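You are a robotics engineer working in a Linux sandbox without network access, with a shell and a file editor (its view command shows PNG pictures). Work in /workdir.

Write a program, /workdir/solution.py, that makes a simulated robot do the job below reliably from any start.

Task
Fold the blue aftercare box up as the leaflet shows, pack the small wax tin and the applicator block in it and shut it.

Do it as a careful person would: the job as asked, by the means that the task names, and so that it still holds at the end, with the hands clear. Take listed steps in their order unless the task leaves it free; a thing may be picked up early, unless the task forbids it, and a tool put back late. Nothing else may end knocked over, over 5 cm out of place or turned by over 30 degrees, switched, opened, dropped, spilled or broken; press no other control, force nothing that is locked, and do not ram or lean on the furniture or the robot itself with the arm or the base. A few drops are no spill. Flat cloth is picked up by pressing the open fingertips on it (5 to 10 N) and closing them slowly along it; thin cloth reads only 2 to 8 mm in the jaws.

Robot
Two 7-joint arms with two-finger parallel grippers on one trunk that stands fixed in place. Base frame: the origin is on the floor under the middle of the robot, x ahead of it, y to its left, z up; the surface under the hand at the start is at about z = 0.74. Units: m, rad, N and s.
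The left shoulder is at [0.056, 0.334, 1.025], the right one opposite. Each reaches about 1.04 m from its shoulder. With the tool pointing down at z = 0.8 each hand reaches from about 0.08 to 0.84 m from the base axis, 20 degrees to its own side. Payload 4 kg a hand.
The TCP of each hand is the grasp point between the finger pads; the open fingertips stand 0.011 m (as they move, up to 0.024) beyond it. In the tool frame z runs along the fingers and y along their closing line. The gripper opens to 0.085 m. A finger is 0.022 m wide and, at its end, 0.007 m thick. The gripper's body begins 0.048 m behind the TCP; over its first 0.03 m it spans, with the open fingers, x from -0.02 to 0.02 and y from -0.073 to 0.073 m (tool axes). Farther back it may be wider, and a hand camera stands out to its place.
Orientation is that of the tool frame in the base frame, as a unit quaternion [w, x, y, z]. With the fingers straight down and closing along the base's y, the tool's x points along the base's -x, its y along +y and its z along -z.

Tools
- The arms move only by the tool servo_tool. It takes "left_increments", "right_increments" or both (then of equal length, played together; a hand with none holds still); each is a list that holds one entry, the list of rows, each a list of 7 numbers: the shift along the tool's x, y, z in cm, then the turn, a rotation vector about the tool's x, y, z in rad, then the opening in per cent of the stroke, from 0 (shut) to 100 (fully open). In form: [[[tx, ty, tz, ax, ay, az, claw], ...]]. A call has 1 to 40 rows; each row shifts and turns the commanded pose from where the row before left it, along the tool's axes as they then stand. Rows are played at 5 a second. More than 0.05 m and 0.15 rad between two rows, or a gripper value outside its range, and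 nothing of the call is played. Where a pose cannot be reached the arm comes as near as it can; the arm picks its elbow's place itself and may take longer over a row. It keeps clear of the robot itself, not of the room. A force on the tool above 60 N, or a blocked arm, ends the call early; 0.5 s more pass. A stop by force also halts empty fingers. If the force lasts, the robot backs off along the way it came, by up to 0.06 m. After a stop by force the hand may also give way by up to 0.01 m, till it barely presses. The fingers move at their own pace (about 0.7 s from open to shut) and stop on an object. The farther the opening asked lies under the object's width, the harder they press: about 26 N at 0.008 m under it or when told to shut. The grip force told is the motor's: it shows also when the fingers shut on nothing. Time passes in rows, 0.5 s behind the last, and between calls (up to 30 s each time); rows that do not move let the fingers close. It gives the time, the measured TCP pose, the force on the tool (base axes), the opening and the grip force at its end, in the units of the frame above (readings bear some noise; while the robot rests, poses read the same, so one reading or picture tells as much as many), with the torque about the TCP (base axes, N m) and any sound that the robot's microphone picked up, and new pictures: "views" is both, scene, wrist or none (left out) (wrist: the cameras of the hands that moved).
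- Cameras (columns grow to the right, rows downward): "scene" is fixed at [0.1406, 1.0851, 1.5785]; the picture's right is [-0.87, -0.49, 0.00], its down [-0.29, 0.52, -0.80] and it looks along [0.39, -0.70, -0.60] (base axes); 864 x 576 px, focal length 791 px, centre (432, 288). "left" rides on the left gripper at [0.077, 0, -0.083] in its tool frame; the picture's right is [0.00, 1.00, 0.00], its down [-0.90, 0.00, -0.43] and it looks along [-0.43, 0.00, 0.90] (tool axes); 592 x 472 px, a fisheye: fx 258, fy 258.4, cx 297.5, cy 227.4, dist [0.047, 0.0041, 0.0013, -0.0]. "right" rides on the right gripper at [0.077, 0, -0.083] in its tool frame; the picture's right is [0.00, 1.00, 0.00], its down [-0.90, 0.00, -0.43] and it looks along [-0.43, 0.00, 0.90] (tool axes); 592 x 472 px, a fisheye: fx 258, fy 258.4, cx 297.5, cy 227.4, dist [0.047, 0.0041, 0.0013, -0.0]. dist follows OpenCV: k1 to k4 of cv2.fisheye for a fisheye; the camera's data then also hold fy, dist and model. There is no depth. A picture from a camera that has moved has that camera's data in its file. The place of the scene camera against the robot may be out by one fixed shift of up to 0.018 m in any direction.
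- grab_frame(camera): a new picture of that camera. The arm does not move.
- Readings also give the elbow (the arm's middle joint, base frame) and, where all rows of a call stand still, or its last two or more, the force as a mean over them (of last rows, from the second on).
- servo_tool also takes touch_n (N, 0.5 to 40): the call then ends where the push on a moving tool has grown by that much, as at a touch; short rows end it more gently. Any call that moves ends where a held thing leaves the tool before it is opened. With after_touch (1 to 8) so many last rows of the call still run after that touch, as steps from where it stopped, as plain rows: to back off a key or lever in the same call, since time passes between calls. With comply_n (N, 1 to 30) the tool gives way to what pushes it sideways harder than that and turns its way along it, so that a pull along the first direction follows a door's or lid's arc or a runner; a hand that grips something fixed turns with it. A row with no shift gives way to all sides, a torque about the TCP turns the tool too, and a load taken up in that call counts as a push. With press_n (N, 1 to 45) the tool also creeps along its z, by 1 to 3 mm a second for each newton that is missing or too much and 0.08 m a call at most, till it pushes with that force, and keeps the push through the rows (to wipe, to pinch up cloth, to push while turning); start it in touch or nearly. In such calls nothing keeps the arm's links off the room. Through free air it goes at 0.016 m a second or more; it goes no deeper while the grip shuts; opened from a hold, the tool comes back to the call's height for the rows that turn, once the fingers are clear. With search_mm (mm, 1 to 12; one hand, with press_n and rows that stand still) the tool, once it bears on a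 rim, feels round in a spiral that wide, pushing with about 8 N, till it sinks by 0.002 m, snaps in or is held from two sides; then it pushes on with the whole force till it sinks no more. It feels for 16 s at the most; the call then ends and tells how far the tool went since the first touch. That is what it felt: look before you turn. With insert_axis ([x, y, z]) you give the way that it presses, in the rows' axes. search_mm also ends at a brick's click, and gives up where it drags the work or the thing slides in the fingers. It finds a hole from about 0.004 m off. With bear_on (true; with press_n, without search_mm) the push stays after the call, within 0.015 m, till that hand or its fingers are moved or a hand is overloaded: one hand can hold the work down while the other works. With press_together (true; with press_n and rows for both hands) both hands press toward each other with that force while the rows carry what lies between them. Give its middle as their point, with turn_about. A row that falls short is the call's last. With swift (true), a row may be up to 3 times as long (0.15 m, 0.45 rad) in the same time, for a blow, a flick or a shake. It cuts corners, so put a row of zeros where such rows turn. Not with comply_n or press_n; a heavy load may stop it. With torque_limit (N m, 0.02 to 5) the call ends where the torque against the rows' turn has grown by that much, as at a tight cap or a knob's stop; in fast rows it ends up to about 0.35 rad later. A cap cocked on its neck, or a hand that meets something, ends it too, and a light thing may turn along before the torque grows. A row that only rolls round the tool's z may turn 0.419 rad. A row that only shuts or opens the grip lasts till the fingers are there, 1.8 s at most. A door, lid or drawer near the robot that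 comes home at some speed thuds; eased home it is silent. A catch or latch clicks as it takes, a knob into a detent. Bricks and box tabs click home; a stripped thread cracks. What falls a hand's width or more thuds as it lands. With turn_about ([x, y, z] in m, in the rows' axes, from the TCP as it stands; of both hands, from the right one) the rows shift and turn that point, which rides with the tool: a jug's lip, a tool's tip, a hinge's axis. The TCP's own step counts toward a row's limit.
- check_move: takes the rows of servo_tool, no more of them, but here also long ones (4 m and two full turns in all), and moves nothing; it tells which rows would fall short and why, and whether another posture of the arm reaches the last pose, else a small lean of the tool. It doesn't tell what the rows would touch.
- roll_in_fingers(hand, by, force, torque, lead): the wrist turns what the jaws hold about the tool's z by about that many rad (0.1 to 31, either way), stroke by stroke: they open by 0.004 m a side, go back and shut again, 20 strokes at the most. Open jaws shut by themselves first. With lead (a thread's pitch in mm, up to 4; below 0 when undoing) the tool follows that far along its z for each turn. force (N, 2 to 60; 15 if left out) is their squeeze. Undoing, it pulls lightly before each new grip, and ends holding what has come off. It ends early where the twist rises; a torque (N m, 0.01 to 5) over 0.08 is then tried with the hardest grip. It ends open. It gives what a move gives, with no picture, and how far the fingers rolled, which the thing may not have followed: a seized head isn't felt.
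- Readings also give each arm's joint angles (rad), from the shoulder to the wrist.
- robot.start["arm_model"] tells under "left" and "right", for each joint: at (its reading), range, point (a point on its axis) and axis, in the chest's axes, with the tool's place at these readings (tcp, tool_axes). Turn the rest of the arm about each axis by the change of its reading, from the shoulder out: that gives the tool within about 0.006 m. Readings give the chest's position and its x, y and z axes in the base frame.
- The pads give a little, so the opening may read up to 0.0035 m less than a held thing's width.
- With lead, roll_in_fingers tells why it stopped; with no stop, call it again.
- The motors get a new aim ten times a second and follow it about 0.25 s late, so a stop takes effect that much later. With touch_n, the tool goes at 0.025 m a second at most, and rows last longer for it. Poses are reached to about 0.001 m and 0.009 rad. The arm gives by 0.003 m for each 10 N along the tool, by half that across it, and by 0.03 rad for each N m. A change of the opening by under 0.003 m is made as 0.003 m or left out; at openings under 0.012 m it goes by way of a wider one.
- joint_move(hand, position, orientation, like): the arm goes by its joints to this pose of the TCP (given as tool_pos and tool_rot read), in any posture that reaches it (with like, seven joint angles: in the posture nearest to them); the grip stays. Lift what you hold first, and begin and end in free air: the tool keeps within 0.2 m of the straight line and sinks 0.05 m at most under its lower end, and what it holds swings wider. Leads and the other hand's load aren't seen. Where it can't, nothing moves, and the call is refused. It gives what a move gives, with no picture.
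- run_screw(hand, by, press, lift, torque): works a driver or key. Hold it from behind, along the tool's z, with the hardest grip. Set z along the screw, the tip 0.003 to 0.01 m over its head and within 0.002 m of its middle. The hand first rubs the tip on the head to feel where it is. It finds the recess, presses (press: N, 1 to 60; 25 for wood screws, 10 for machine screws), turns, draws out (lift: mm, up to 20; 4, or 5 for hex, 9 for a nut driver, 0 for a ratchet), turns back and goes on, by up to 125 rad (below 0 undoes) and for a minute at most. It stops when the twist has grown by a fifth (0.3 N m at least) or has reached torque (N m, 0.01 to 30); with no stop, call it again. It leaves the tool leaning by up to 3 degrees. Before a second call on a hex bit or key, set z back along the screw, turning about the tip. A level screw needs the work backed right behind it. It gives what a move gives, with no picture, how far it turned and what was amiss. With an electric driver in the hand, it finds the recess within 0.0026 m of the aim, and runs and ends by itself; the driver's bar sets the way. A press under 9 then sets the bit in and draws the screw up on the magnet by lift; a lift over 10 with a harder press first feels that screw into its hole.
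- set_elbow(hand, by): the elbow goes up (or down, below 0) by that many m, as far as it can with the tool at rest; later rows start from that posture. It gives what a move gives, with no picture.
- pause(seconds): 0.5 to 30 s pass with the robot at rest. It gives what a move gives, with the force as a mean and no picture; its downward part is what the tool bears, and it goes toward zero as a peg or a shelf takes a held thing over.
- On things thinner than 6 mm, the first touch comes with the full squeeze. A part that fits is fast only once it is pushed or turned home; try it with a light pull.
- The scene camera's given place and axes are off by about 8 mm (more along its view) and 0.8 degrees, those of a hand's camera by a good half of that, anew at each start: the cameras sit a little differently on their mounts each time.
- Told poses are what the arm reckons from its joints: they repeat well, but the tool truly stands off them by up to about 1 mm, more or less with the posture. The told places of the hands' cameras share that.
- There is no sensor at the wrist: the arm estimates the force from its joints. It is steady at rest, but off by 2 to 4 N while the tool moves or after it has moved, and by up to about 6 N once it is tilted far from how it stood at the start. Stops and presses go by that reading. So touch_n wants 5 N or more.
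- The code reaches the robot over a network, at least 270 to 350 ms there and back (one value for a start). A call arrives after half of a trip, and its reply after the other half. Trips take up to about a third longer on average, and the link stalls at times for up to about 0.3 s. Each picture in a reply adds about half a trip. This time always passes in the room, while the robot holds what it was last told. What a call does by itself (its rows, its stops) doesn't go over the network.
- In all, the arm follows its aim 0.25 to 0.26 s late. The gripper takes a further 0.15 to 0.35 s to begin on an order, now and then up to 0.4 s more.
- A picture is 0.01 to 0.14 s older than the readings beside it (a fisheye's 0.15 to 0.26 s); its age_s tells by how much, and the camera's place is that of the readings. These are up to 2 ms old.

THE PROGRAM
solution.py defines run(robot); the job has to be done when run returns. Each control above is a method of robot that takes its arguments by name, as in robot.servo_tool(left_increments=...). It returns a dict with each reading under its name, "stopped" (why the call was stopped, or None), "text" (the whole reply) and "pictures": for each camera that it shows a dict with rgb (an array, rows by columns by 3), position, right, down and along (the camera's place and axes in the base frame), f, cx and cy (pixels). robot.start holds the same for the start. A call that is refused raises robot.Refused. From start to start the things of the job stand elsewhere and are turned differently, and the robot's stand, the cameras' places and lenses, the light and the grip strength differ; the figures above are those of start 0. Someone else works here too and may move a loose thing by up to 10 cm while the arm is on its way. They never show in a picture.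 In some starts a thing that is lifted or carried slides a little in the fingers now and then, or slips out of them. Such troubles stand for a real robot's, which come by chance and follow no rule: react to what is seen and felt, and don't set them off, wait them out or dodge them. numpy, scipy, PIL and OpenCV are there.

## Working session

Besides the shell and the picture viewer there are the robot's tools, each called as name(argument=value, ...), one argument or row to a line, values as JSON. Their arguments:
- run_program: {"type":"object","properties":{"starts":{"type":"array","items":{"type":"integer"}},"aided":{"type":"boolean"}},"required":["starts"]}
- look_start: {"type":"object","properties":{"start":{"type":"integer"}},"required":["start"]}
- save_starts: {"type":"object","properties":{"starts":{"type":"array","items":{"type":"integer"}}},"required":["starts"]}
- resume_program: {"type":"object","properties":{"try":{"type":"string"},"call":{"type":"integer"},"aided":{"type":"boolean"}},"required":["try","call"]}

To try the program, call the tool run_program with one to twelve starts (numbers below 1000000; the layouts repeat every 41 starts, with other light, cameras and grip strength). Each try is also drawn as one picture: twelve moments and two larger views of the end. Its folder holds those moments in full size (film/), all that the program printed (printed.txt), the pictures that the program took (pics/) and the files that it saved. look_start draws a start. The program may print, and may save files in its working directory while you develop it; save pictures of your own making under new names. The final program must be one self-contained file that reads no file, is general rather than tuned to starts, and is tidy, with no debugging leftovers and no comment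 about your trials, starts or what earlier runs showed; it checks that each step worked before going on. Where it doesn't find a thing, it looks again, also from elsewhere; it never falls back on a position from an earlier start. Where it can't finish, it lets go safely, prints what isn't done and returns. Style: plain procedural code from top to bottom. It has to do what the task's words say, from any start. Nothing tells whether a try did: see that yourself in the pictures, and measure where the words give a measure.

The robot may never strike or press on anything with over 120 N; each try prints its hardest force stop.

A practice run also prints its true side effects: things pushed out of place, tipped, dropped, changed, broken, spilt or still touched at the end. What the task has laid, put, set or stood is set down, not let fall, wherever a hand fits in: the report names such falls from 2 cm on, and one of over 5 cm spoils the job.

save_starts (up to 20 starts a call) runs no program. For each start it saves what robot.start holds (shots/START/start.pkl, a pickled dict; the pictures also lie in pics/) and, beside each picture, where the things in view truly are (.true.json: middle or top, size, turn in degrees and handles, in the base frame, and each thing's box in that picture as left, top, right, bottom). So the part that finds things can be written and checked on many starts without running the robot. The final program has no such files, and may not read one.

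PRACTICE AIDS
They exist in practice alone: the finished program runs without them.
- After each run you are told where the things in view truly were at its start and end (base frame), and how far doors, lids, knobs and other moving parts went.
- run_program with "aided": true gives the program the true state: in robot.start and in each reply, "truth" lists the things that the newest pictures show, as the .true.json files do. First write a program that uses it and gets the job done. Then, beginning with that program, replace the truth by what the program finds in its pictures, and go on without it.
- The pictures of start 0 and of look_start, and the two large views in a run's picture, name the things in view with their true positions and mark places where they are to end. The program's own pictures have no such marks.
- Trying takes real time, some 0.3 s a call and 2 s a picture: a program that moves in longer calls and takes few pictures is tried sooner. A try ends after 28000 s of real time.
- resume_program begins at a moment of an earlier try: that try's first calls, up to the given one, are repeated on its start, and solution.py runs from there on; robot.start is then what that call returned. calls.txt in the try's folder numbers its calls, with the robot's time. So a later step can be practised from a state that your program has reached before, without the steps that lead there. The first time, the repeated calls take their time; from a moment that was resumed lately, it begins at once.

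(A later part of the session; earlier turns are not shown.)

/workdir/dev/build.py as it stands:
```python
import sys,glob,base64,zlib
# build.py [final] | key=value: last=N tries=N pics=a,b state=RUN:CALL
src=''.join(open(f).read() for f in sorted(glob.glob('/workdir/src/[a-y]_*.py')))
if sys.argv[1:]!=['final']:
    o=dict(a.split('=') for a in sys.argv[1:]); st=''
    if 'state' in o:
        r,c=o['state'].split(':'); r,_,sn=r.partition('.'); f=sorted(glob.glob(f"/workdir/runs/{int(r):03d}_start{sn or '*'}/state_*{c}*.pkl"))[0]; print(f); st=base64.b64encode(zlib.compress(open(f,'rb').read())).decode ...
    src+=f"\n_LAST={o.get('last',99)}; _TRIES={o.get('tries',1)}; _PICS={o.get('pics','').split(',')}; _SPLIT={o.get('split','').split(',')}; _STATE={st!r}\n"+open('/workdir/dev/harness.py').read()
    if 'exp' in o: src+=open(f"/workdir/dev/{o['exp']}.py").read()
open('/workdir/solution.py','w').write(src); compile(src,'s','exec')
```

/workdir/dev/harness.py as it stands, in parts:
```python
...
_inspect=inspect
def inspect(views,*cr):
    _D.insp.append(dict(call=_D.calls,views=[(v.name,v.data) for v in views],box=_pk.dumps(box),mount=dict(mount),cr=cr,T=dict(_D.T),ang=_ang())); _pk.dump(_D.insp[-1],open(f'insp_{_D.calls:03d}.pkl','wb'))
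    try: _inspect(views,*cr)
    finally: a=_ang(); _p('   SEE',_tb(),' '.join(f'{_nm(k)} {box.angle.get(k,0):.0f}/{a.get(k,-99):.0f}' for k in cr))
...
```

run_program(
  starts=[17,27,13,5],
  aided=true,
)

```text
start 17: the program crashed; ended at 29 s after 5 calls; force stops 0; side effects: none; picture: runs/072_start17/film.png
truly, at the start (base frame, m): blue aftercare box middle [0.619, 0.323, 0.741], turned 161.0 degrees; small wax tin middle [0.5, -0.127, 0.749], turned -17.0 degrees; blue aftercare box inside top [0.618, 0.322, 0.743], turned 161.0 degrees; applicator block middle [0.633, -0.135, 0.749], turned -20.0 degrees; blue aftercare box right side middle [0.522, 0.357, 0.741], turned to -0.0 degrees (shut 90.0, open 0.0); blue aftercare box right front ear middle [0.558, 0.459, 0.741], turned to -0.0 degrees (shut 90.0, open 0.0); blue aftercare box lid flap middle [0.517, 0.034, 0.741], turned to 0.0 degrees (shut 90.0, open 0.0); blue aftercare box front wall middle [0.654, 0.425, 0.741], turned to -0.0 degrees (shut 90.0, open 0.0); blue aftercare box wall top middle [0.664, 0.452, 0.741], turned to -0.0 degrees (shut 90.0, open 0.0); blue aftercare box right back ear middle [0.487, 0.256, 0.741], turned to 0.0 degrees (shut 90.0, open 0.0); blue aftercare box inner wall middle [0.673, 0.479, 0.741], turned to 0.0 degrees (shut 90.0, open 0.0); blue aftercare box back wall middle [0.583, 0.222, 0.741], turned to -0.0 degrees (shut 90.0, open 0.0); blue aftercare box left lid wing middle [0.635, 0.092, 0.741], turned to 0.0 degrees (shut 90.0, open 0.0); blue aftercare box lid middle [0.549, 0.126, 0.741], turned to 0.0 degrees (shut 90.0, open 0.0); blue aftercare box left side middle [0.715, 0.289, 0.741], turned to -0.0 degrees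 (shut 90.0, open 0.0); blue aftercare box left front ear middle [0.75, 0.391, 0.741], turned to -0.0 degrees (shut 90.0, open 0.0)
truly, at the end (base frame, m): blue aftercare box middle [0.619, 0.323, 0.741], turned 161.0 degrees; small wax tin middle [0.5, -0.127, 0.749], turned -17.0 degrees; blue aftercare box inside top [0.618, 0.322, 0.743], turned 161.0 degrees; applicator block middle [0.633, -0.135, 0.749], turned -20.0 degrees; blue aftercare box front wall middle [0.654, 0.425, 0.741], turned to -0.0 degrees (shut 90.0, open 0.0); blue aftercare box left side middle [0.715, 0.289, 0.741], turned to -0.0 degrees (shut 90.0, open 0.0); blue aftercare box right side middle [0.522, 0.357, 0.741], turned to -0.0 degrees (shut 90.0, open 0.0); blue aftercare box wall top middle [0.664, 0.452, 0.741], turned to -0.0 degrees (shut 90.0, open 0.0); blue aftercare box left front ear middle [0.75, 0.391, 0.741], turned to -0.0 degrees (shut 90.0, open 0.0); blue aftercare box right front ear middle [0.558, 0.459, 0.741], turned to -0.0 degrees (shut 90.0, open 0.0); blue aftercare box back wall middle [0.583, 0.222, 0.741], turned to -0.0 degrees (shut 90.0, open 0.0); blue aftercare box inner wall middle [0.673, 0.479, 0.741], turned to 0.0 degrees (shut 90.0, open 0.0); blue aftercare box left back ear middle [0.679, 0.189, 0.741], turned to 0.0 degrees (shut 90.0, open 0.0); blue aftercare box right back ear middle [0.487, 0.256, 0.741], turned to 0.0 degrees (shut 90.0, open 0.0); blue aftercare box lid middle [0.549, 0.126, 0.741], turned to 0.0 degrees (shut 90.0, open 0.0); blue aftercare box left lid wing middle [0.635, 0.092, 0.741], turned to 0.0 degrees (shut 90.0, open 0.0)
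truly, parts that move: blue aftercare box right side turns from 90 (shut) to 0 (open) degrees: -0 at the start, -0 to -0 on the way, -0 at the end; blue aftercare box right front ear turns from 90 (shut) to 0 (open) degrees: -0 at the start, -0 to -0 on the way, -0 at the end; blue aftercare box lid flap turns from 90 (shut) to 0 (open) degrees: 0 at the start, 0 to 0 on the way, 0 at the end; blue aftercare box front wall turns from 90 (shut) to 0 (open) degrees: -0 at the start, -0 to -0 on the way, -0 at the end; blue aftercare box wall top turns from 90 (shut) to 0 (open) degrees: -0 at the start, -0 to -0 on the way, -0 at the end; blue aftercare box right back ear turns from 90 (shut) to 0 (open) degrees: 0 at the start, 0 to 0 on the way, 0 at the end; blue aftercare box inner wall turns from 90 (shut) to 0 (open) degrees: 0 at the start, 0 to 0 on the way, 0 at the end; blue aftercare box back wall turns from 90 (shut) to 0 (open) degrees: -0 at the start, -0 to -0 on the way, -0 at the end
Traceback (most recent call last):
  File "solution.py", line 1410, in run
    _run(_Rob(robot))
    ~~~~^^^^^^^^^^^^^
  File "solution.py", line 1332, in run
    step()
    ~~~~^^
  File "solution.py", line 1395, in g
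    try: f()
         ~^^
  File "solution.py", line 883, in set_out
    slide_box(spot, yaw)
    ~~~~~~~~~^^^^^^^^^^^
  File "solution.py", line 837, in slide_box
    inspect(views, cameras=(hand,))
    ~~~~~~~^^^^^^^^^^^^^^^^^^^^^^^^
TypeError: inspect() got an unexpected keyword argument 'cameras'

start 27: the program crashed; ended at 32 s after 5 calls; force stops 0; side effects: none; picture: runs/072_start27/film.png
truly, at the start (base frame, m): blue aftercare box middle [0.679, 0.252, 0.741], turned 20.0 degrees; small wax tin middle [0.676, -0.077, 0.749], turned 112.0 degrees; blue aftercare box inside top [0.679, 0.254, 0.743], turned 20.0 degrees; applicator block middle [0.769, -0.185, 0.749], turned -123.0 degrees; blue aftercare box left back ear middle [0.547, 0.317, 0.741], turned to 0.0 degrees (shut 90.0, open 0.0); blue aftercare box left side middle [0.583, 0.217, 0.741], turned to -0.0 degrees (shut 90.0, open 0.0); blue aftercare box left lid wing middle [0.52, 0.42, 0.741], turned to 0.0 degrees (shut 90.0, open 0.0); blue aftercare box back wall middle [0.642, 0.353, 0.741], turned to -0.0 degrees (shut 90.0, open 0.0); blue aftercare box left front ear middle [0.621, 0.116, 0.741], turned to -0.0 degrees (shut 90.0, open 0.0); blue aftercare box lid middle [0.607, 0.449, 0.741], turned to 0.0 degrees (shut 90.0, open 0.0); blue aftercare box front wall middle [0.716, 0.152, 0.741], turned to -0.0 degrees (shut 90.0, open 0.0); blue aftercare box wall top middle [0.726, 0.125, 0.741], turned to -0.0 degrees (shut 90.0, open 0.0); blue aftercare box right back ear middle [0.738, 0.388, 0.741], turned to 0.0 degrees (shut 90.0, open 0.0); blue aftercare box lid flap middle [0.573, 0.54, 0.741], turned to 0.0 degrees (shut 90.0, open 0.0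); blue aftercare box right side middle [0.775, 0.288, 0.741], turned to -0.0 degrees (shut 90.0, open 0.0); blue aftercare box inner wall middle [0.736, 0.098, 0.741], turned to 0.0 degrees (shut 90.0, open 0.0)
truly, at the end (base frame, m): blue aftercare box middle [0.679, 0.252, 0.741], turned 20.0 degrees; small wax tin middle [0.676, -0.077, 0.749], turned 112.0 degrees; blue aftercare box inside top [0.679, 0.254, 0.743], turned 20.0 degrees; applicator block middle [0.769, -0.185, 0.749], turned -123.0 degrees; blue aftercare box back wall middle [0.642, 0.353, 0.741], turned to -0.0 degrees (shut 90.0, open 0.0); blue aftercare box left side middle [0.583, 0.217, 0.741], turned to -0.0 degrees (shut 90.0, open 0.0); blue aftercare box right side middle [0.775, 0.288, 0.741], turned to -0.0 degrees (shut 90.0, open 0.0); blue aftercare box left back ear middle [0.547, 0.317, 0.741], turned to 0.0 degrees (shut 90.0, open 0.0); blue aftercare box right back ear middle [0.738, 0.388, 0.741], turned to 0.0 degrees (shut 90.0, open 0.0); blue aftercare box front wall middle [0.716, 0.152, 0.741], turned to -0.0 degrees (shut 90.0, open 0.0); blue aftercare box wall top middle [0.726, 0.125, 0.741], turned to -0.0 degrees (shut 90.0, open 0.0); blue aftercare box left front ear middle [0.621, 0.116, 0.741], turned to -0.0 degrees (shut 90.0, open 0.0); blue aftercare box right front ear middle [0.812, 0.187, 0.741], turned to -0.0 degrees (shut 90.0, open 0.0); blue aftercare box lid middle [0.607, 0.449, 0.741], turned to 0.0 degrees (shut 90.0, open 0.0); blue aftercare box inner wall middle [0.736, 0.098, 0.741], turned to 0.0 degrees (shut 90.0, open 0.0); blue aftercare box left lid wing middle [0.52, 0.42, 0.741], turned to 0.0 degrees (shut 90.0, open 0.0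)
truly, parts that move: blue aftercare box left back ear turns from 90 (shut) to 0 (open) degrees: 0 at the start, 0 to 0 on the way, 0 at the end; blue aftercare box left side turns from 90 (shut) to 0 (open) degrees: -0 at the start, -0 to -0 on the way, -0 at the end; blue aftercare box left lid wing turns from 90 (shut) to 0 (open) degrees: 0 at the start, 0 to 0 on the way, 0 at the end; blue aftercare box back wall turns from 90 (shut) to 0 (open) degrees: -0 at the start, -0 to -0 on the way, -0 at the end; blue aftercare box left front ear turns from 90 (shut) to 0 (open) degrees: -0 at the start, -0 to -0 on the way, -0 at the end; blue aftercare box lid turns from 90 (shut) to 0 (open) degrees: 0 at the start, 0 to 0 on the way, 0 at the end; blue aftercare box front wall turns from 90 (shut) to 0 (open) degrees: -0 at the start, -0 to -0 on the way, -0 at the end; blue aftercare box wall top turns from 90 (shut) to 0 (open) degrees: -0 at the start, -0 to -0 on the way, -0 at the end
Traceback (most recent call last):
  File "solution.py", line 1410, in run
    _run(_Rob(robot))
    ~~~~^^^^^^^^^^^^^
  File "solution.py", line 1332, in run
    step()
    ~~~~^^
  File "solution.py", line 1395, in g
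    try: f()
         ~^^
  File "solution.py", line 883, in set_out
    slide_box(spot, yaw)
    ~~~~~~~~~^^^^^^^^^^^
  File "solution.py", line 837, in slide_box
    inspect(views, cameras=(hand,))
    ~~~~~~~^^^^^^^^^^^^^^^^^^^^^^^^
TypeError: inspect() got an unexpected keyword argument 'cameras'

start 13: the program crashed; ended at 22 s after 5 calls; force stops 0; side effects: none; picture: runs/072_start13/film.png
truly, at the start (base frame, m): blue aftercare box middle [0.544, 0.138, 0.741], turned -21.0 degrees; small wax tin middle [0.624, -0.183, 0.749], turned -60.0 degrees; blue aftercare box inside top [0.544, 0.14, 0.743], turned -21.0 degrees; applicator block middle [0.833, -0.067, 0.749], turned 33.0 degrees; blue aftercare box left back ear middle [0.487, 0.274, 0.741], turned to 0.0 degrees (shut 90.0, open 0.0); blue aftercare box left side middle [0.448, 0.175, 0.741], turned to -0.0 degrees (shut 90.0, open 0.0); blue aftercare box back wall middle [0.582, 0.238, 0.741], turned to -0.0 degrees (shut 90.0, open 0.0); blue aftercare box left lid wing middle [0.534, 0.37, 0.741], turned to 0.0 degrees (shut 90.0, open 0.0); blue aftercare box lid middle [0.619, 0.334, 0.741], turned to 0.0 degrees (shut 90.0, open 0.0); blue aftercare box inner wall middle [0.484, -0.015, 0.741], turned to 0.0 degrees (shut 90.0, open 0.0); blue aftercare box left front ear middle [0.41, 0.075, 0.741], turned to -0.0 degrees (shut 90.0, open 0.0); blue aftercare box wall top middle [0.495, 0.011, 0.741], turned to -0.0 degrees (shut 90.0, open 0.0); blue aftercare box right back ear middle [0.677, 0.201, 0.741], turned to 0.0 degrees (shut 90.0, open 0.0); blue aftercare box right front ear middle [0.6, 0.001, 0.741], turned to -0.0 degrees (shut 90.0, open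 0.0); blue aftercare box front wall middle [0.505, 0.038, 0.741], turned to -0.0 degrees (shut 90.0, open 0.0); blue aftercare box right side middle [0.639, 0.102, 0.741], turned to -0.0 degrees (shut 90.0, open 0.0)
truly, at the end (base frame, m): blue aftercare box middle [0.544, 0.138, 0.741], turned -21.0 degrees; small wax tin middle [0.624, -0.183, 0.749], turned -60.0 degrees; blue aftercare box inside top [0.544, 0.14, 0.743], turned -21.0 degrees; applicator block middle [0.833, -0.067, 0.749], turned 33.0 degrees; blue aftercare box back wall middle [0.582, 0.238, 0.741], turned to -0.0 degrees (shut 90.0, open 0.0); blue aftercare box left side middle [0.448, 0.175, 0.741], turned to -0.0 degrees (shut 90.0, open 0.0); blue aftercare box right side middle [0.639, 0.102, 0.741], turned to -0.0 degrees (shut 90.0, open 0.0); blue aftercare box left back ear middle [0.487, 0.274, 0.741], turned to 0.0 degrees (shut 90.0, open 0.0); blue aftercare box right back ear middle [0.677, 0.201, 0.741], turned to 0.0 degrees (shut 90.0, open 0.0); blue aftercare box front wall middle [0.505, 0.038, 0.741], turned to -0.0 degrees (shut 90.0, open 0.0); blue aftercare box wall top middle [0.495, 0.011, 0.741], turned to -0.0 degrees (shut 90.0, open 0.0); blue aftercare box left front ear middle [0.41, 0.075, 0.741], turned to -0.0 degrees (shut 90.0, open 0.0); blue aftercare box right front ear middle [0.6, 0.001, 0.741], turned to -0.0 degrees (shut 90.0, open 0.0); blue aftercare box lid middle [0.619, 0.334, 0.741], turned to 0.0 degrees (shut 90.0, open 0.0); blue aftercare box inner wall middle [0.484, -0.015, 0.741], turned to 0.0 degrees (shut 90.0, open 0.0); blue aftercare box left lid wing middle [0.534, 0.37, 0.741], turned to 0.0 degrees (shut 90.0, open 0.0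)
truly, parts that move: blue aftercare box left back ear turns from 90 (shut) to 0 (open) degrees: 0 at the start, 0 to 0 on the way, 0 at the end; blue aftercare box left side turns from 90 (shut) to 0 (open) degrees: -0 at the start, -0 to -0 on the way, -0 at the end; blue aftercare box back wall turns from 90 (shut) to 0 (open) degrees: -0 at the start, -0 to -0 on the way, -0 at the end; blue aftercare box left lid wing turns from 90 (shut) to 0 (open) degrees: 0 at the start, 0 to 0 on the way, 0 at the end; blue aftercare box lid turns from 90 (shut) to 0 (open) degrees: 0 at the start, 0 to 0 on the way, 0 at the end; blue aftercare box inner wall turns from 90 (shut) to 0 (open) degrees: 0 at the start, 0 to 0 on the way, 0 at the end; blue aftercare box left front ear turns from 90 (shut) to 0 (open) degrees: -0 at the start, -0 to -0 on the way, -0 at the end; blue aftercare box wall top turns from 90 (shut) to 0 (open) degrees: -0 at the start, -0 to -0 on the way, -0 at the end
Traceback (most recent call last):
  File "solution.py", line 1410, in run
    _run(_Rob(robot))
    ~~~~^^^^^^^^^^^^^
  File "solution.py", line 1332, in run
    step()
    ~~~~^^
  File "solution.py", line 1395, in g
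    try: f()
         ~^^
  File "solution.py", line 883, in set_out
    slide_box(spot, yaw)
    ~~~~~~~~~^^^^^^^^^^^
  File "solution.py", line 837, in slide_box
    inspect(views, cameras=(hand,))
    ~~~~~~~^^^^^^^^^^^^^^^^^^^^^^^^
TypeError: inspect() got an unexpected keyword argument 'cameras'

start 5: the program crashed; ended at 22 s after 5 calls; force stops 0; side effects: none; picture: runs/072_start5/film.png
truly, at the start (base frame, m): blue aftercare box middle [0.638, 0.133, 0.741], turned 24.0 degrees; small wax tin middle [0.59, -0.123, 0.749], turned 62.0 degrees; blue aftercare box inside top [0.637, 0.135, 0.743], turned 24.0 degrees; applicator block middle [0.748, -0.128, 0.749], turned 90.0 degrees; blue aftercare box left back ear middle [0.501, 0.191, 0.741], turned to 0.0 degrees (shut 90.0, open 0.0); blue aftercare box left lid wing middle [0.469, 0.292, 0.741], turned to 0.0 degrees (shut 90.0, open 0.0); blue aftercare box back wall middle [0.595, 0.232, 0.741], turned to -0.0 degrees (shut 90.0, open 0.0); blue aftercare box lid middle [0.554, 0.325, 0.741], turned to 0.0 degrees (shut 90.0, open 0.0); blue aftercare box left side middle [0.544, 0.093, 0.741], turned to -0.0 degrees (shut 90.0, open 0.0); blue aftercare box lid flap middle [0.515, 0.415, 0.741], turned to 0.0 degrees (shut 90.0, open 0.0); blue aftercare box left front ear middle [0.587, -0.006, 0.741], turned to -0.0 degrees (shut 90.0, open 0.0); blue aftercare box right lid wing middle [0.637, 0.365, 0.741], turned to 0.0 degrees (shut 90.0, open 0.0); blue aftercare box right back ear middle [0.688, 0.272, 0.741], turned to 0.0 degrees (shut 90.0, open 0.0); blue aftercare box right side middle [0.731, 0.174, 0.741], turned to -0.0 degrees (shut 90.0, open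 0.0); blue aftercare box inner wall middle [0.703, -0.017, 0.741], turned to 0.0 degrees (shut 90.0, open 0.0); blue aftercare box front wall middle [0.68, 0.035, 0.741], turned to -0.0 degrees (shut 90.0, open 0.0)
truly, at the end (base frame, m): blue aftercare box middle [0.638, 0.133, 0.741], turned 24.0 degrees; small wax tin middle [0.59, -0.123, 0.749], turned 62.0 degrees; blue aftercare box inside top [0.637, 0.135, 0.743], turned 24.0 degrees; applicator block middle [0.748, -0.128, 0.749], turned 90.0 degrees; blue aftercare box back wall middle [0.595, 0.232, 0.741], turned to -0.0 degrees (shut 90.0, open 0.0); blue aftercare box left side middle [0.544, 0.093, 0.741], turned to -0.0 degrees (shut 90.0, open 0.0); blue aftercare box right side middle [0.731, 0.174, 0.741], turned to -0.0 degrees (shut 90.0, open 0.0); blue aftercare box left back ear middle [0.501, 0.191, 0.741], turned to 0.0 degrees (shut 90.0, open 0.0); blue aftercare box right back ear middle [0.688, 0.272, 0.741], turned to 0.0 degrees (shut 90.0, open 0.0); blue aftercare box front wall middle [0.68, 0.035, 0.741], turned to -0.0 degrees (shut 90.0, open 0.0); blue aftercare box wall top middle [0.692, 0.009, 0.741], turned to -0.0 degrees (shut 90.0, open 0.0); blue aftercare box left front ear middle [0.587, -0.006, 0.741], turned to -0.0 degrees (shut 90.0, open 0.0); blue aftercare box right front ear middle [0.774, 0.076, 0.741], turned to -0.0 degrees (shut 90.0, open 0.0); blue aftercare box lid middle [0.554, 0.325, 0.741], turned to 0.0 degrees (shut 90.0, open 0.0); blue aftercare box inner wall middle [0.703, -0.017, 0.741], turned to 0.0 degrees (shut 90.0, open 0.0); blue aftercare box left lid wing middle [0.469, 0.292, 0.741], turned to 0.0 degrees (shut 90.0, open 0.0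)
truly, parts that move: blue aftercare box left back ear turns from 90 (shut) to 0 (open) degrees: 0 at the start, 0 to 0 on the way, 0 at the end; blue aftercare box left lid wing turns from 90 (shut) to 0 (open) degrees: 0 at the start, 0 to 0 on the way, 0 at the end; blue aftercare box back wall turns from 90 (shut) to 0 (open) degrees: -0 at the start, -0 to -0 on the way, -0 at the end; blue aftercare box lid turns from 90 (shut) to 0 (open) degrees: 0 at the start, 0 to 0 on the way, 0 at the end; blue aftercare box left side turns from 90 (shut) to 0 (open) degrees: -0 at the start, -0 to -0 on the way, -0 at the end; blue aftercare box lid flap turns from 90 (shut) to 0 (open) degrees: 0 at the start, 0 to 0 on the way, 0 at the end; blue aftercare box left front ear turns from 90 (shut) to 0 (open) degrees: -0 at the start, -0 to -0 on the way, -0 at the end; blue aftercare box right lid wing turns from 90 (shut) to 0 (open) degrees: 0 at the start, 0 to 0 on the way, 0 at the end
Traceback (most recent call last):
  File "solution.py", line 1410, in run
    _run(_Rob(robot))
    ~~~~^^^^^^^^^^^^^
  File "solution.py", line 1332, in run
    step()
    ~~~~^^
  File "solution.py", line 1395, in g
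    try: f()
         ~^^
  File "solution.py", line 883, in set_out
    slide_box(spot, yaw)
    ~~~~~~~~~^^^^^^^^^^^
  File "solution.py", line 837, in slide_box
    inspect(views, cameras=(hand,))
    ~~~~~~~^^^^^^^^^^^^^^^^^^^^^^^^
TypeError: inspect() got an unexpected keyword argument 'cameras'
```

```bash
cd /workdir && sed -i 's/^def inspect(views,\*cr):/def inspect(views,*cr,**kw):/; s/try: _inspect(views,\*cr)/try: _inspect(views,*cr,**kw)/' dev/harness.py && grep -n "inspect(" dev/harness.py; python3 -m pyflakes --version; python3 dev/build.py tries=2
```

```text
41:def inspect(views,*cr,**kw):
43:    try: _inspect(views,*cr,**kw)
python3.13: No module named pyflakes
```

run_program(
  starts=[17,27,13,5],
  aided=true,
)

```text
start 17: the program ran to its end; ended at 417 s after 107 calls; force stops 0; side effects: care box front is still touched; care box inner is still touched; picture: runs/073_start17/film.png
truly, at the start (base frame, m): blue aftercare box middle [0.619, 0.323, 0.741], turned 161.0 degrees; small wax tin middle [0.5, -0.127, 0.749], turned -17.0 degrees; blue aftercare box inside top [0.618, 0.322, 0.743], turned 161.0 degrees; applicator block middle [0.633, -0.135, 0.749], turned -20.0 degrees; blue aftercare box right side middle [0.522, 0.357, 0.741], turned to -0.0 degrees (shut 90.0, open 0.0); blue aftercare box right front ear middle [0.558, 0.459, 0.741], turned to -0.0 degrees (shut 90.0, open 0.0); blue aftercare box lid flap middle [0.517, 0.034, 0.741], turned to 0.0 degrees (shut 90.0, open 0.0); blue aftercare box front wall middle [0.654, 0.425, 0.741], turned to -0.0 degrees (shut 90.0, open 0.0); blue aftercare box wall top middle [0.664, 0.452, 0.741], turned to -0.0 degrees (shut 90.0, open 0.0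); blue aftercare box right back ear middle [0.487, 0.256, 0.741], turned to 0.0 degrees (shut 90.0, open 0.0); blue aftercare box inner wall middle [0.673, 0.479, 0.741], turned to 0.0 degrees (shut 90.0, open 0.0); blue aftercare box back wall middle [0.583, 0.222, 0.741], turned to -0.0 degrees (shut 90.0, open 0.0); blue aftercare box left lid wing middle [0.635, 0.092, 0.741], turned to 0.0 degrees (shut 90.0, open 0.0); blue aftercare box lid middle [0.549, 0.126, 0.741], turned to 0.0 degrees (shut 90.0, open 0.0); blue aftercare box left side middle [0.715, 0.289, 0.741], turned to -0.0 degrees (shut 90.0, open 0.0); blue aftercare box left front ear middle [0.75, 0.391, 0.741], turned to -0.0 degrees (shut 90.0, open 0.0)
truly, at the end (base frame, m): blue aftercare box middle [0.475, 0.21, 0.958], turned 176.0 degrees; small wax tin middle [0.497, -0.158, 0.749], turned -17.0 degrees; blue aftercare box inside top [0.475, 0.208, 0.959], turned 176.0 degrees; applicator block middle [0.633, -0.135, 0.749], turned -20.0 degrees; blue aftercare box inner wall middle [0.479, 0.278, 0.997], turned to 125.4 degrees (shut 90.0, open 0.0); blue aftercare box front wall middle [0.48, 0.288, 0.993], turned to 90.5 degrees (shut 90.0, open 0.0); blue aftercare box wall top middle [0.48, 0.282, 1.021], turned to 44.5 degrees (shut 90.0, open 0.0); blue aftercare box left side middle [0.551, 0.202, 0.983], turned to 90.1 degrees (shut 90.0, open 0.0); blue aftercare box right side middle [0.398, 0.212, 0.984], turned to 90.1 degrees (shut 90.0, open 0.0); blue aftercare box left back ear middle [0.517, 0.128, 0.974], turned to 92.0 degrees (shut 90.0, open 0.0); blue aftercare box right back ear middle [0.422, 0.134, 0.974], turned to 93.1 degrees (shut 90.0, open 0.0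); blue aftercare box back wall middle [0.468, 0.104, 0.944], turned to -1.7 degrees (shut 90.0, open 0.0); blue aftercare box right lid wing middle [0.37, 0.006, 0.928], turned to 0.0 degrees (shut 90.0, open 0.0); blue aftercare box lid middle [0.461, 0.004, 0.928], turned to -0.6 degrees (shut 90.0, open 0.0); blue aftercare box left lid wing middle [0.553, -0.006, 0.928], turned to 0.0 degrees (shut 90.0, open 0.0); blue aftercare box lid flap middle [0.455, -0.092, 0.913], turned to 0.3 degrees (shut 90.0, open 0.0)
truly, parts that move: blue aftercare box right side turns from 90 (shut) to 0 (open) degrees: -0 at the start, -0 to 144.2 on the way, 90.1 at the end; blue aftercare box right front ear turns from 90 (shut) to 0 (open) degrees: -0 at the start, -21.9 to 159 on the way, 90 at the end; blue aftercare box lid flap turns from 90 (shut) to 0 (open) degrees: 0 at the start, 0 to 0.3 on the way, 0.3 at the end; blue aftercare box front wall turns from 90 (shut) to 0 (open) degrees: -0 at the start, -0 to 91.1 on the way, 90.5 at the end; blue aftercare box wall top turns from 90 (shut) to 0 (open) degrees: -0 at the start, -2.8 to 44.8 on the way, 44.5 at the end; blue aftercare box right back ear turns from 90 (shut) to 0 (open) degrees: 0 at the start, -21.9 to 158 on the way, 93.1 at the end; blue aftercare box inner wall turns from 90 (shut) to 0 (open) degrees: 0 at the start, -5.1 to 133.6 on the way, 125.4 at the end; blue aftercare box back wall turns from 90 (shut) to 0 (open) degrees: -0 at the start, -1.7 to -0 on the way, -1.7 at the end
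Trying to roll the front wall over and lock it: the end panel did not roll over
Trying to roll the front wall over and lock it: right hand out of reach, approached as far as the arm can: row 3 (row 3: the arm would meet the other arm; short by 0.021 m and 0.07 rad)
Not done: roll the front wall over and lock it; raise the back wall; fold the wings; fold the flap; pack the tin; pack the block; shut the lid

start 27: the program ran to its end; ended at 461 s after 148 calls; force stops 0; side effects: none; picture: runs/073_start27/film.png
truly, at the start (base frame, m): blue aftercare box middle [0.679, 0.252, 0.741], turned 20.0 degrees; small wax tin middle [0.676, -0.077, 0.749], turned 112.0 degrees; blue aftercare box inside top [0.679, 0.254, 0.743], turned 20.0 degrees; applicator block middle [0.769, -0.185, 0.749], turned -123.0 degrees; blue aftercare box left back ear middle [0.547, 0.317, 0.741], turned to 0.0 degrees (shut 90.0, open 0.0); blue aftercare box left side middle [0.583, 0.217, 0.741], turned to -0.0 degrees (shut 90.0, open 0.0); blue aftercare box left lid wing middle [0.52, 0.42, 0.741], turned to 0.0 degrees (shut 90.0, open 0.0); blue aftercare box back wall middle [0.642, 0.353, 0.741], turned to -0.0 degrees (shut 90.0, open 0.0); blue aftercare box left front ear middle [0.621, 0.116, 0.741], turned to -0.0 degrees (shut 90.0, open 0.0); blue aftercare box lid middle [0.607, 0.449, 0.741], turned to 0.0 degrees (shut 90.0, open 0.0); blue aftercare box front wall middle [0.716, 0.152, 0.741], turned to -0.0 degrees (shut 90.0, open 0.0); blue aftercare box wall top middle [0.726, 0.125, 0.741], turned to -0.0 degrees (shut 90.0, open 0.0); blue aftercare box right back ear middle [0.738, 0.388, 0.741], turned to 0.0 degrees (shut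 90.0, open 0.0); blue aftercare box lid flap middle [0.573, 0.54, 0.741], turned to 0.0 degrees (shut 90.0, open 0.0); blue aftercare box right side middle [0.775, 0.288, 0.741], turned to -0.0 degrees (shut 90.0, open 0.0); blue aftercare box inner wall middle [0.736, 0.098, 0.741], turned to 0.0 degrees (shut 90.0, open 0.0)
truly, at the end (base frame, m): blue aftercare box middle [0.575, 0.12, 0.742], turned 0.0 degrees; small wax tin middle [0.676, -0.089, 0.749], turned 121.0 degrees; blue aftercare box inside top [0.575, 0.122, 0.743], turned 0.0 degrees; applicator block middle [0.769, -0.185, 0.749], turned -123.0 degrees; blue aftercare box left back ear middle [0.491, 0.226, 0.767], turned to -12.9 degrees (shut 90.0, open 0.0); blue aftercare box left side middle [0.497, 0.12, 0.767], turned to 87.2 degrees (shut 90.0, open 0.0); blue aftercare box left front ear middle [0.49, 0.013, 0.767], turned to -12.9 degrees (shut 90.0, open 0.0); blue aftercare box front wall middle [0.575, 0.013, 0.742], turned to 0.0 degrees (shut 90.0, open 0.0); blue aftercare box wall top middle [0.575, -0.016, 0.742], turned to 0.0 degrees (shut 90.0, open 0.0); blue aftercare box right side middle [0.677, 0.12, 0.742], turned to 0.1 degrees (shut 90.0, open 0.0); blue aftercare box back wall middle [0.575, 0.227, 0.742], turned to -0.0 degrees (shut 90.0, open 0.0); blue aftercare box inner wall middle [0.575, -0.045, 0.742], turned to -0.0 degrees (shut 90.0, open 0.0); blue aftercare box right front ear middle [0.677, 0.012, 0.742], turned to 0.0 degrees (shut 90.0, open 0.0); blue aftercare box left lid wing middle [0.483, 0.332, 0.742], turned to 0.0 degrees (shut 90.0, open 0.0); blue aftercare box lid middle [0.575, 0.329, 0.741], turned to -0.0 degrees (shut 90.0, open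 0.0); blue aftercare box right back ear middle [0.677, 0.227, 0.742], turned to 0.1 degrees (shut 90.0, open 0.0)
truly, parts that move: blue aftercare box left back ear turns from 90 (shut) to 0 (open) degrees: 0 at the start, -27.9 to 0.2 on the way, -12.9 at the end; blue aftercare box left side turns from 90 (shut) to 0 (open) degrees: -0 at the start, -3.1 to 146.7 on the way, 87.2 at the end; blue aftercare box left lid wing turns from 90 (shut) to 0 (open) degrees: 0 at the start, 0 to 0 on the way, 0 at the end; blue aftercare box back wall turns from 90 (shut) to 0 (open) degrees: -0 at the start, -0 to -0 on the way, -0 at the end; blue aftercare box left front ear turns from 90 (shut) to 0 (open) degrees: -0 at the start, -27.9 to 1 on the way, -12.9 at the end; blue aftercare box lid turns from 90 (shut) to 0 (open) degrees: 0 at the start, 0 to 0 on the way, -0 at the end; blue aftercare box front wall turns from 90 (shut) to 0 (open) degrees: -0 at the start, -0 to 0.1 on the way, 0 at the end; blue aftercare box wall top turns from 90 (shut) to 0 (open) degrees: -0 at the start, -0 to -0 on the way, 0 at the end
Trying to fold up the sides: a side does not stand
Trying to fold up the sides: a side does not stand
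Not done: fold up the sides; fold in the back ears; fold in the front ears; raise the front wall; roll the front wall over and lock it; raise the back wall; fold the wings; fold the flap; pack the tin; pack the block; shut the lid

start 13: the program ran to its end; ended at 510 s after 144 calls; force stops 0; side effects: none; picture: runs/073_start13/film.png
truly, at the start (base frame, m): blue aftercare box middle [0.544, 0.138, 0.741], turned -21.0 degrees; small wax tin middle [0.624, -0.183, 0.749], turned -60.0 degrees; blue aftercare box inside top [0.544, 0.14, 0.743], turned -21.0 degrees; applicator block middle [0.833, -0.067, 0.749], turned 33.0 degrees; blue aftercare box left back ear middle [0.487, 0.274, 0.741], turned to 0.0 degrees (shut 90.0, open 0.0); blue aftercare box left side middle [0.448, 0.175, 0.741], turned to -0.0 degrees (shut 90.0, open 0.0); blue aftercare box back wall middle [0.582, 0.238, 0.741], turned to -0.0 degrees (shut 90.0, open 0.0); blue aftercare box left lid wing middle [0.534, 0.37, 0.741], turned to 0.0 degrees (shut 90.0, open 0.0); blue aftercare box lid middle [0.619, 0.334, 0.741], turned to 0.0 degrees (shut 90.0, open 0.0); blue aftercare box inner wall middle [0.484, -0.015, 0.741], turned to 0.0 degrees (shut 90.0, open 0.0); blue aftercare box left front ear middle [0.41, 0.075, 0.741], turned to -0.0 degrees (shut 90.0, open 0.0); blue aftercare box wall top middle [0.495, 0.011, 0.741], turned to -0.0 degrees (shut 90.0, open 0.0); blue aftercare box right back ear middle [0.677, 0.201, 0.741], turned to 0.0 degrees (shut 90.0, open 0.0); blue aftercare box right front ear middle [0.6, 0.001, 0.741], turned to -0.0 degrees (shut 90.0, open 0.0); blue aftercare box front wall middle [0.505, 0.038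, 0.741], turned to -0.0 degrees (shut 90.0, open 0.0); blue aftercare box right side middle [0.639, 0.102, 0.741], turned to -0.0 degrees (shut 90.0, open 0.0)
truly, at the end (base frame, m): blue aftercare box middle [0.494, 0.061, 0.742], turned -4.0 degrees; small wax tin middle [0.624, -0.183, 0.749], turned -60.0 degrees; blue aftercare box inside top [0.494, 0.063, 0.743], turned -4.0 degrees; applicator block middle [0.833, -0.067, 0.749], turned 33.0 degrees; blue aftercare box inner wall middle [0.488, -0.035, 0.804], turned to 68.5 degrees (shut 90.0, open 0.0); blue aftercare box wall top middle [0.486, -0.053, 0.785], turned to 21.6 degrees (shut 90.0, open 0.0); blue aftercare box left front ear middle [0.44, -0.015, 0.768], turned to 88.3 degrees (shut 90.0, open 0.0); blue aftercare box right front ear middle [0.537, -0.021, 0.768], turned to 88.3 degrees (shut 90.0, open 0.0); blue aftercare box front wall middle [0.488, -0.036, 0.761], turned to 51.1 degrees (shut 90.0, open 0.0); blue aftercare box left back ear middle [0.449, 0.141, 0.768], turned to 93.4 degrees (shut 90.0, open 0.0); blue aftercare box right back ear middle [0.548, 0.135, 0.768], turned to 93.3 degrees (shut 90.0, open 0.0); blue aftercare box left side middle [0.416, 0.066, 0.767], turned to 87.3 degrees (shut 90.0, open 0.0); blue aftercare box right side middle [0.571, 0.056, 0.767], turned to 87.3 degrees (shut 90.0, open 0.0); blue aftercare box back wall middle [0.5, 0.168, 0.741], turned to -0.0 degrees (shut 90.0, open 0.0); blue aftercare box lid middle [0.507, 0.27, 0.741], turned to 0.0 degrees (shut 90.0, open 0.0); blue aftercare box left lid wing middle [0.415, 0.279, 0.742], turned to 0.1 degrees (shut 90.0, open 0.0)
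truly, parts that move: blue aftercare box left back ear turns from 90 (shut) to 0 (open) degrees: 0 at the start, -33.7 to 158.5 on the way, 93.4 at the end; blue aftercare box left side turns from 90 (shut) to 0 (open) degrees: -0 at the start, -0 to 148.3 on the way, 87.3 at the end; blue aftercare box back wall turns from 90 (shut) to 0 (open) degrees: -0 at the start, -0 to -0 on the way, -0 at the end; blue aftercare box left lid wing turns from 90 (shut) to 0 (open) degrees: 0 at the start, 0 to 0.1 on the way, 0.1 at the end; blue aftercare box lid turns from 90 (shut) to 0 (open) degrees: 0 at the start, 0 to 0 on the way, 0 at the end; blue aftercare box inner wall turns from 90 (shut) to 0 (open) degrees: 0 at the start, -5.3 to 120.7 on the way, 68.5 at the end; blue aftercare box left front ear turns from 90 (shut) to 0 (open) degrees: -0 at the start, -33.7 to 159.7 on the way, 88.3 at the end; blue aftercare box wall top turns from 90 (shut) to 0 (open) degrees: -0 at the start, -2.6 to 39.6 on the way, 21.6 at the end
Trying to fold up the sides: a side does not stand
Trying to roll the front wall over and lock it: the end panel did not roll over
Trying to roll the front wall over and lock it: the box does not look as it should
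Not done: roll the front wall over and lock it; raise the back wall; fold the wings; fold the flap; pack the tin; pack the block; shut the lid

start 5: the program ran to its end; ended at 214 s after 80 calls; force stops 0; side effects: none; picture: runs/073_start5/film.png
truly, at the start (base frame, m): blue aftercare box middle [0.638, 0.133, 0.741], turned 24.0 degrees; small wax tin middle [0.59, -0.123, 0.749], turned 62.0 degrees; blue aftercare box inside top [0.637, 0.135, 0.743], turned 24.0 degrees; applicator block middle [0.748, -0.128, 0.749], turned 90.0 degrees; blue aftercare box left back ear middle [0.501, 0.191, 0.741], turned to 0.0 degrees (shut 90.0, open 0.0); blue aftercare box left lid wing middle [0.469, 0.292, 0.741], turned to 0.0 degrees (shut 90.0, open 0.0); blue aftercare box back wall middle [0.595, 0.232, 0.741], turned to -0.0 degrees (shut 90.0, open 0.0); blue aftercare box lid middle [0.554, 0.325, 0.741], turned to 0.0 degrees (shut 90.0, open 0.0); blue aftercare box left side middle [0.544, 0.093, 0.741], turned to -0.0 degrees (shut 90.0, open 0.0); blue aftercare box lid flap middle [0.515, 0.415, 0.741], turned to 0.0 degrees (shut 90.0, open 0.0); blue aftercare box left front ear middle [0.587, -0.006, 0.741], turned to -0.0 degrees (shut 90.0, open 0.0); blue aftercare box right lid wing middle [0.637, 0.365, 0.741], turned to 0.0 degrees (shut 90.0, open 0.0); blue aftercare box right back ear middle [0.688, 0.272, 0.741], turned to 0.0 degrees (shut 90.0, open 0.0); blue aftercare box right side middle [0.731, 0.174, 0.741], turned to -0.0 degrees (shut 90.0, open 0.0); blue aftercare box inner wall middle [0.703, -0.017, 0.741], turned to 0.0 degrees (shut 90.0, open 0.0); blue aftercare box front wall middle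 [0.68, 0.035, 0.741], turned to -0.0 degrees (shut 90.0, open 0.0)
truly, at the end (base frame, m): blue aftercare box middle [0.554, 0.12, 0.742], turned 8.0 degrees; small wax tin middle [0.59, -0.123, 0.749], turned 62.0 degrees; blue aftercare box inside top [0.554, 0.121, 0.743], turned 8.0 degrees; applicator block middle [0.748, -0.128, 0.749], turned 90.0 degrees; blue aftercare box back wall middle [0.54, 0.226, 0.741], turned to -0.0 degrees (shut 90.0, open 0.0); blue aftercare box left back ear middle [0.439, 0.211, 0.742], turned to 0.0 degrees (shut 90.0, open 0.0); blue aftercare box right back ear middle [0.641, 0.24, 0.742], turned to 0.0 degrees (shut 90.0, open 0.0); blue aftercare box lid middle [0.525, 0.327, 0.741], turned to 0.0 degrees (shut 90.0, open 0.0); blue aftercare box left side middle [0.453, 0.106, 0.742], turned to 0.0 degrees (shut 90.0, open 0.0); blue aftercare box left lid wing middle [0.434, 0.317, 0.742], turned to 0.1 degrees (shut 90.0, open 0.0); blue aftercare box right side middle [0.656, 0.134, 0.742], turned to 0.0 degrees (shut 90.0, open 0.0); blue aftercare box right lid wing middle [0.616, 0.343, 0.742], turned to 0.0 degrees (shut 90.0, open 0.0); blue aftercare box lid flap middle [0.512, 0.423, 0.741], turned to -0.0 degrees (shut 90.0, open 0.0); blue aftercare box front wall middle [0.569, 0.014, 0.741], turned to -0.0 degrees (shut 90.0, open 0.0); blue aftercare box left front ear middle [0.468, -0.001, 0.742], turned to -0.0 degrees (shut 90.0, open 0.0); blue aftercare box right front ear middle [0.67, 0.028, 0.742], turned to -0.0 degrees (shut 90.0, open 0.0)
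truly, parts that move: blue aftercare box left back ear turns from 90 (shut) to 0 (open) degrees: 0 at the start, 0 to 0 on the way, 0 at the end; blue aftercare box left lid wing turns from 90 (shut) to 0 (open) degrees: 0 at the start, 0 to 0.1 on the way, 0.1 at the end; blue aftercare box back wall turns from 90 (shut) to 0 (open) degrees: -0 at the start, -0 to -0 on the way, -0 at the end; blue aftercare box lid turns from 90 (shut) to 0 (open) degrees: 0 at the start, 0 to 0 on the way, 0 at the end; blue aftercare box left side turns from 90 (shut) to 0 (open) degrees: -0 at the start, -0 to -0 on the way, 0 at the end; blue aftercare box lid flap turns from 90 (shut) to 0 (open) degrees: 0 at the start, 0 to 0 on the way, -0 at the end; blue aftercare box left front ear turns from 90 (shut) to 0 (open) degrees: -0 at the start, -0 to -0 on the way, -0 at the end; blue aftercare box right lid wing turns from 90 (shut) to 0 (open) degrees: 0 at the start, 0 to 0 on the way, 0 at the end
Trying to set the blank out: the blank does not follow the fingers
Trying to set the blank out: the blank does not follow the fingers
Not done: set the blank out; fold up the sides; fold in the back ears; fold in the front ears; raise the front wall; roll the front wall over and lock it; raise the back wall; fold the wings; fold the flap; pack the tin; pack the block; shut the lid
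```

```bash
cd /workdir; dev/l 73.5 . 60 | grep -E "drag<|SEE box|^ T" | head -16; dev/l 73.27 "== fold_sides" 80 | grep -v "^ T" | sed -n '5,12p;24,38p' | sed 's/<[a-z_]*//'; dev/l 73.17 "== lock_front" 6 | sed 's/<[a-z_]*//';  dev/l 73.13 "== lock_front" 4
```

```text
 T box[638. 133. 1.] 24.0d t0
 T box[1.7 0.6 1.] 0.8d t0
 SEE box[1.7 -1.6 1.] 0.5d t0 
 T box[1.7 -1.6 1.] 0.5d t0
8 34s drag<slide_box B[-54.8 117.6 12.1] e[7.6 -3 -2.6] f[6 -1 14] o86.1/9 
9 35s drag<slide_box B[-55.6 117.1 25.8] e[6.8 -3.5 -63.9] f[-1 0 0] o81.3/0 LEFT 3
10 37s drag<slide_box B[-61.8 120.7 89.6] e[0.6 0.2 -0.1] f[0 0 0] o81.3/0 
 T box[38.1 -6. 2.] 10.0d t0
 SEE box[0.3 -0.7 2.] -0.0d t0 
 T box[0.3 -0.7 2.] -0.0d t0
14 50s drag<slide_box B[-8.9 111.1 12.6] e[6.3 -2.8 -2.4] f[5 0 14] o85.5/8 
15 51s drag<slide_box B[-10.6 110.4 26.4] e[4.5 -3.4 -63.6] f[-1 0 0] o81.3/0 LEFT 3
16 53s drag<slide_box B[-15 113.9 90.6] e[0.1 0 0.6] f[-2 0 -1] o81.3/0 
 T box[25.1 -6.7 2.] 9.9d t0
 SEE box[0.4 -0.6 2.] -0.3d t0 
 T box[0.4 -0.6 2.] -0.3d t0
23 88s bear F[0.3 -7.6 28.5] e[8.2 5.3 25] f[-1 0 28] o0.0/28 
24 90s overlook B[0.5 93 163.2] e[0.5 -0.4 -0.6] f[1 4 0] o0.0/28 hold[0.3 -7.6][-1 0 28] 
 SEE box[0.2 -0.4 1.] -0.3d t0 s- 0/0 s+ -1/0
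25 94s lift_side B[-117.8 40.9 114.3] e[-0.6 -0.6 -0.4] f[2 3 2] o40.2/0 hold[0.5 -7.5][-1 0 28] 
26 96s lift_edge B[-118.5 11.6 23.5] e[0.2 0.1 1.8] f[1 3 7] o40.2/1 hold[0.4 -7.5][-1 0 28] 
27 100s lift_edge B[-108 11.7 24.2] e[-12.3 0.2 -1.8] f[-15 3 6] o42.1/9 hold[0 -7.6][7 2 24] 
28 102s lift_edge B[-106.1 11.7 32.3] e[-41.1 0.2 -36.4] f[2 3 0] o39.4/0 hold[0.7 -8.1][-1 -1 1] LEFT 7
29 106s lift_edge B[-65.1 11.4 68.5] e[-0.1 -0.1 -0.2] f[-1 3 1] o39.4/0 hold[1 -7.4][-1 -1 31] 
39 137s lift_side B[-118.2 41.7 115.3] e[-1 0.3 0.6] f[2 3 1] o40.2/0 hold[-2.9 -7.8][1 0 32] 
40 140s lift_edge B[-118.1 11.2 24.3] e[0.6 -0.3 2.6] f[-1 3 7] o40.6/1 hold[-2.9 -7.8][1 0 31] 
41 144s lift_edge B[-107.4 11 25.2] e[-11.7 -0.5 -1.3] f[-15 5 6] o41.7/10 hold[-3.2 -8][9 4 28] 
42 146s lift_edge B[-106.8 11.2 29.7] e[-42.4 -0.3 -39.8] f[1 2 -1] o39.4/0 hold[-3.2 -8.2][-3 -3 4] LEFT 6
43 150s lift_edge B[-64.9 11.5 68.9] e[-0.5 0.1 -0.6] f[1 2 0] o39.4/0 hold[-2.8 -8][0 -2 32] 
44 152s lift_side B[-119.7 11.3 76.7] e[-0.5 -0.2 0] f[2 1 0] o39.4/0 hold[-2.8 -8][0 -2 32] 
45 154s overlook B[-0.5 93.8 163.6] e[-0.5 0.4 -0.2] f[0 3 -1] o0.0/31 hold[-2.8 -7.9][-1 -2 32] 
 SEE box[0.4 0.6 1.] -0.1d t0 s- 2/1 s+ -1/0
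46 159s lift_side B[-118.5 41.1 114.3] e[-1.3 -0.3 -0.4] f[3 3 1] o40.2/0 hold[-3.8 -8.3][0 -1 32] 
47 161s lift_edge B[-118.2 10.8 24.6] e[0.5 -0.6 2.9] f[0 3 7] o40.6/1 hold[-3.8 -8.3][-1 -2 32] 
48 165s lift_edge B[-107.1 11.1 25.1] e[-11.4 -0.4 -1.7] f[-17 6 6] o41.7/8 hold[-4.1 -8.4][7 0 29] 
49 167s lift_edge B[-106.9 11.2 29.6] e[-42.8 -0.3 -40.3] f[2 2 0] o38.6/0 hold[-4.2 -8.9][-2 -2 2] LEFT 6
50 172s lift_edge B[-64.3 10.9 70.7] e[-0.2 -0.6 0.8] f[1 4 0] o38.6/0 hold[-4 -8.3][0 -2 33] 
51 173s lift_side B[-119 11.2 77] e[0.2 -0.2 0.3] f[2 2 2] o38.6/0 hold[-4 -8.3][0 -2 34] 
52 176s overlook B[-0.2 93.6 164.2] e[-0.2 0.3 0.4] f[-1 2 1] o0.0/31 hold[-4 -8.3][-1 -2 33] 
/workdir/runs/073_start17
== lock_front at call 80 [474.4 203.8] -3.7
81 338s lock_front F[25.1 -173.8 68.3] e[0.1 0.3 -0.7] f[-1 0 -1] o44.9/0 hold[0.2 38.2][2 1 27] 
82 346s lock_front F[25.8 -76.5 45.4] e[0.8 3 11.7] f[0 -2 2] o34.8/8 hold[0.7 37.8][3 2 1] LEFT 34
83 348s lock_front F[26.4 -77.6 41.8] e[1.4 1.9 8.1] f[-6 3 17] o35.2/8 hold[0.8 38.1][3 -1 28] 
== TROUBLE the end panel did not roll over
84 352s clear_hands F[26.4 -77.5 43.5] e[1.4 2 9.8] f[1 0 4] o63.2/1 hold[0.8 38.1][3 0 28] 
/workdir/runs/073_start13
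== lock_front at call 124 [493.7 58.9] -3.5
125 459s lock_front F[25.3 -173.3 68.2] e[0.3 0.7 -0.8] f[1 1 0] o44.8/0 hold[0.1 39][-1 1 34] 
126 468s lock_front F[26.5 -73.2 46.4] e[1.5 6.3 12.7] f[-4 3 21] o18.7/21 hold[0.1 39][0 1 33] 
== TROUBLE the end panel did not roll over
```

```bash
cd /workdir && dev/l 63 "== lock_front" 24 150| sed 's/<[a-z_]*//; s/ hold.*//'; sed -n '82,84p' runs/073_start17/calls.txt | cut -c1-400; dev/l 73.17 "^82 " 1 600 >/dev/null; grep "^82 " runs/073_start17/dev.log | cut -c100-; dev/l 73.17 "== raise_front" 9 130
```

```text
/workdir/runs/063_start3
== lock_front at call 80 [547.2 128.4] -5.9
81 314s lock_front F[25.5 -174.8 67.4] e[0.5 -0.8 -1.6] f[-1 0 0] o44.9
 T front=48.7 top=0.8 inner=21.5 box[0.6 1.7 1.] -0.1d t0
82 319s lock_front F[25.5 -78.4 71.5] e[0.5 1.1 3.5] f[-1 1 7] o45.6
 T front=91.8 top=13.3 inner=86.3 e--=102.5 e+-=101.0 box[0.6 1.7 1.] -0.1d t0
83 321s lock_front F[25.7 -75.2 64.5] e[0.7 2.3 4.8] f[-1 1 7] o43.5
 T front=87.1 top=11.3 inner=107.7 s-=83.7 e--=89.2 s+=83.9 e+-=89.6 box[0.6 1.7 1.] -0.1d t0
84 323s lock_front F[26 -70.5 58.4] e[1 4.1 5.8] f[-2 3 10] o35.4
 T front=89.8 top=14.1 inner=121.8 s-=84.8 s+=84.8 box[0.6 1.7 1.] -0.1d t0
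85 326s lock_front F[24.9 -72.3 47.1] e[-0.1 3.2 1.7] f[0 1 1] o25.8
 T front=90.3 top=22.7 inner=125.4 s-=86.4 s+=86.4 box[0.7 0.7 1.] -0.1d t0
86 327s lock_front F[25 -72.8 47.2] e[0 2.8 1.8] f[0 2 1] o25.8
 T top=22.1 box[0.7 0.7 1.] -0.1d t0
87 329s lock_front F[24.8 -73 47.7] e[-0.2 2.6 2.3] f[-1 4 2] o25.5
 T inner=126.3 box[0.7 0.7 1.] -0.1d t0
88 331s lock_front F[24.7 -74.7 45.4] e[-0.3 2.4 7.7] f[-3 2 9] o21.8
 T top=31.4 inner=125.4 box[0.7 0.7 1.] -0.1d t0
89 334s lock_front F[25.4 -77.8 37.7] e[0.4 1.7 4] f[0 0 0] o15.3
 T top=49.4 inner=121.1 s-=87.4 s+=87.4 box[0.8 -0.3 1.] -0.1d t0
90 336s lock_front F[25.9 -77.7 37.5] e[0.9 1.8 3.8] f[1 0 5] o15.3
 T box[0.8 -0.3 1.] -0.1d t0
91 339s let_go B[1.3 40.5 89] e[0.1 0 -1] f[1 -1 2] o0.0 
92 348s lock_front B[-147 46.9 167.9] e[0.9 -0.7 -1.3] f[0 0 2] o0.0 
 T top=50.7 box[0.9 -1.3 2.] -0.1d t0
82 345.7 s servo_tool
83 348.3 s servo_tool
84 351.5 s servo_tool
pped in row 34 (left hand): the held thing left the tool; the commanded pose is now the
/workdir/runs/073_start17
== raise_front at call 73 [474.4 203.8] -3.7
74 309s raise_front F[0.3 -178.9 102.2] e[0.3 0.2 -0.8] f[0 2 -2] o39.9/0 hold[-0.3 37.2][2 0 26] 
75 311s lift_edge<raise_front F[-0.8 -182.1 23.5] e[-0.8 -2.1 3.5] f[-1 -3 9] o40.8/2 hold[-0.3 37.2][2 -1 26] 
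76 315s lift_edge<raise_front F[0.2 -169.1 24.1] e[0.2 -12.1 0.2] f[-1 -21 -1] o43.2/10 hold[0 37][-1 9 30] 
77 320s lift_edge<raise_front F[0.7 -122.2 68] e[0.7 -0.7 0.2] f[0 -2 1] o40.5/1 hold[0 37.6][2 1 27] 
78 323s raise_front F[0 -144.9 52.6] e[0 -5.6 -0.2] f[-2 -8 -2] o3.2/26 hold[0.1 37.9][2 1 27] 
79 331s raise_front F[-0.3 -86.6 108.1] e[-0.3 -1.8 2.3] f[-2 -5 6] o3.2/26 hold[0.2 38.2][2 1 27] 
80 334s raise_front F[-0.2 -111.8 136] e[-0.2 0.2 -0.5] f[0 1 -2] o29.9/0 hold[0.2 38.2][2 1 27] 
== lock_front at call 80 [474.4 203.8] -3.7
```

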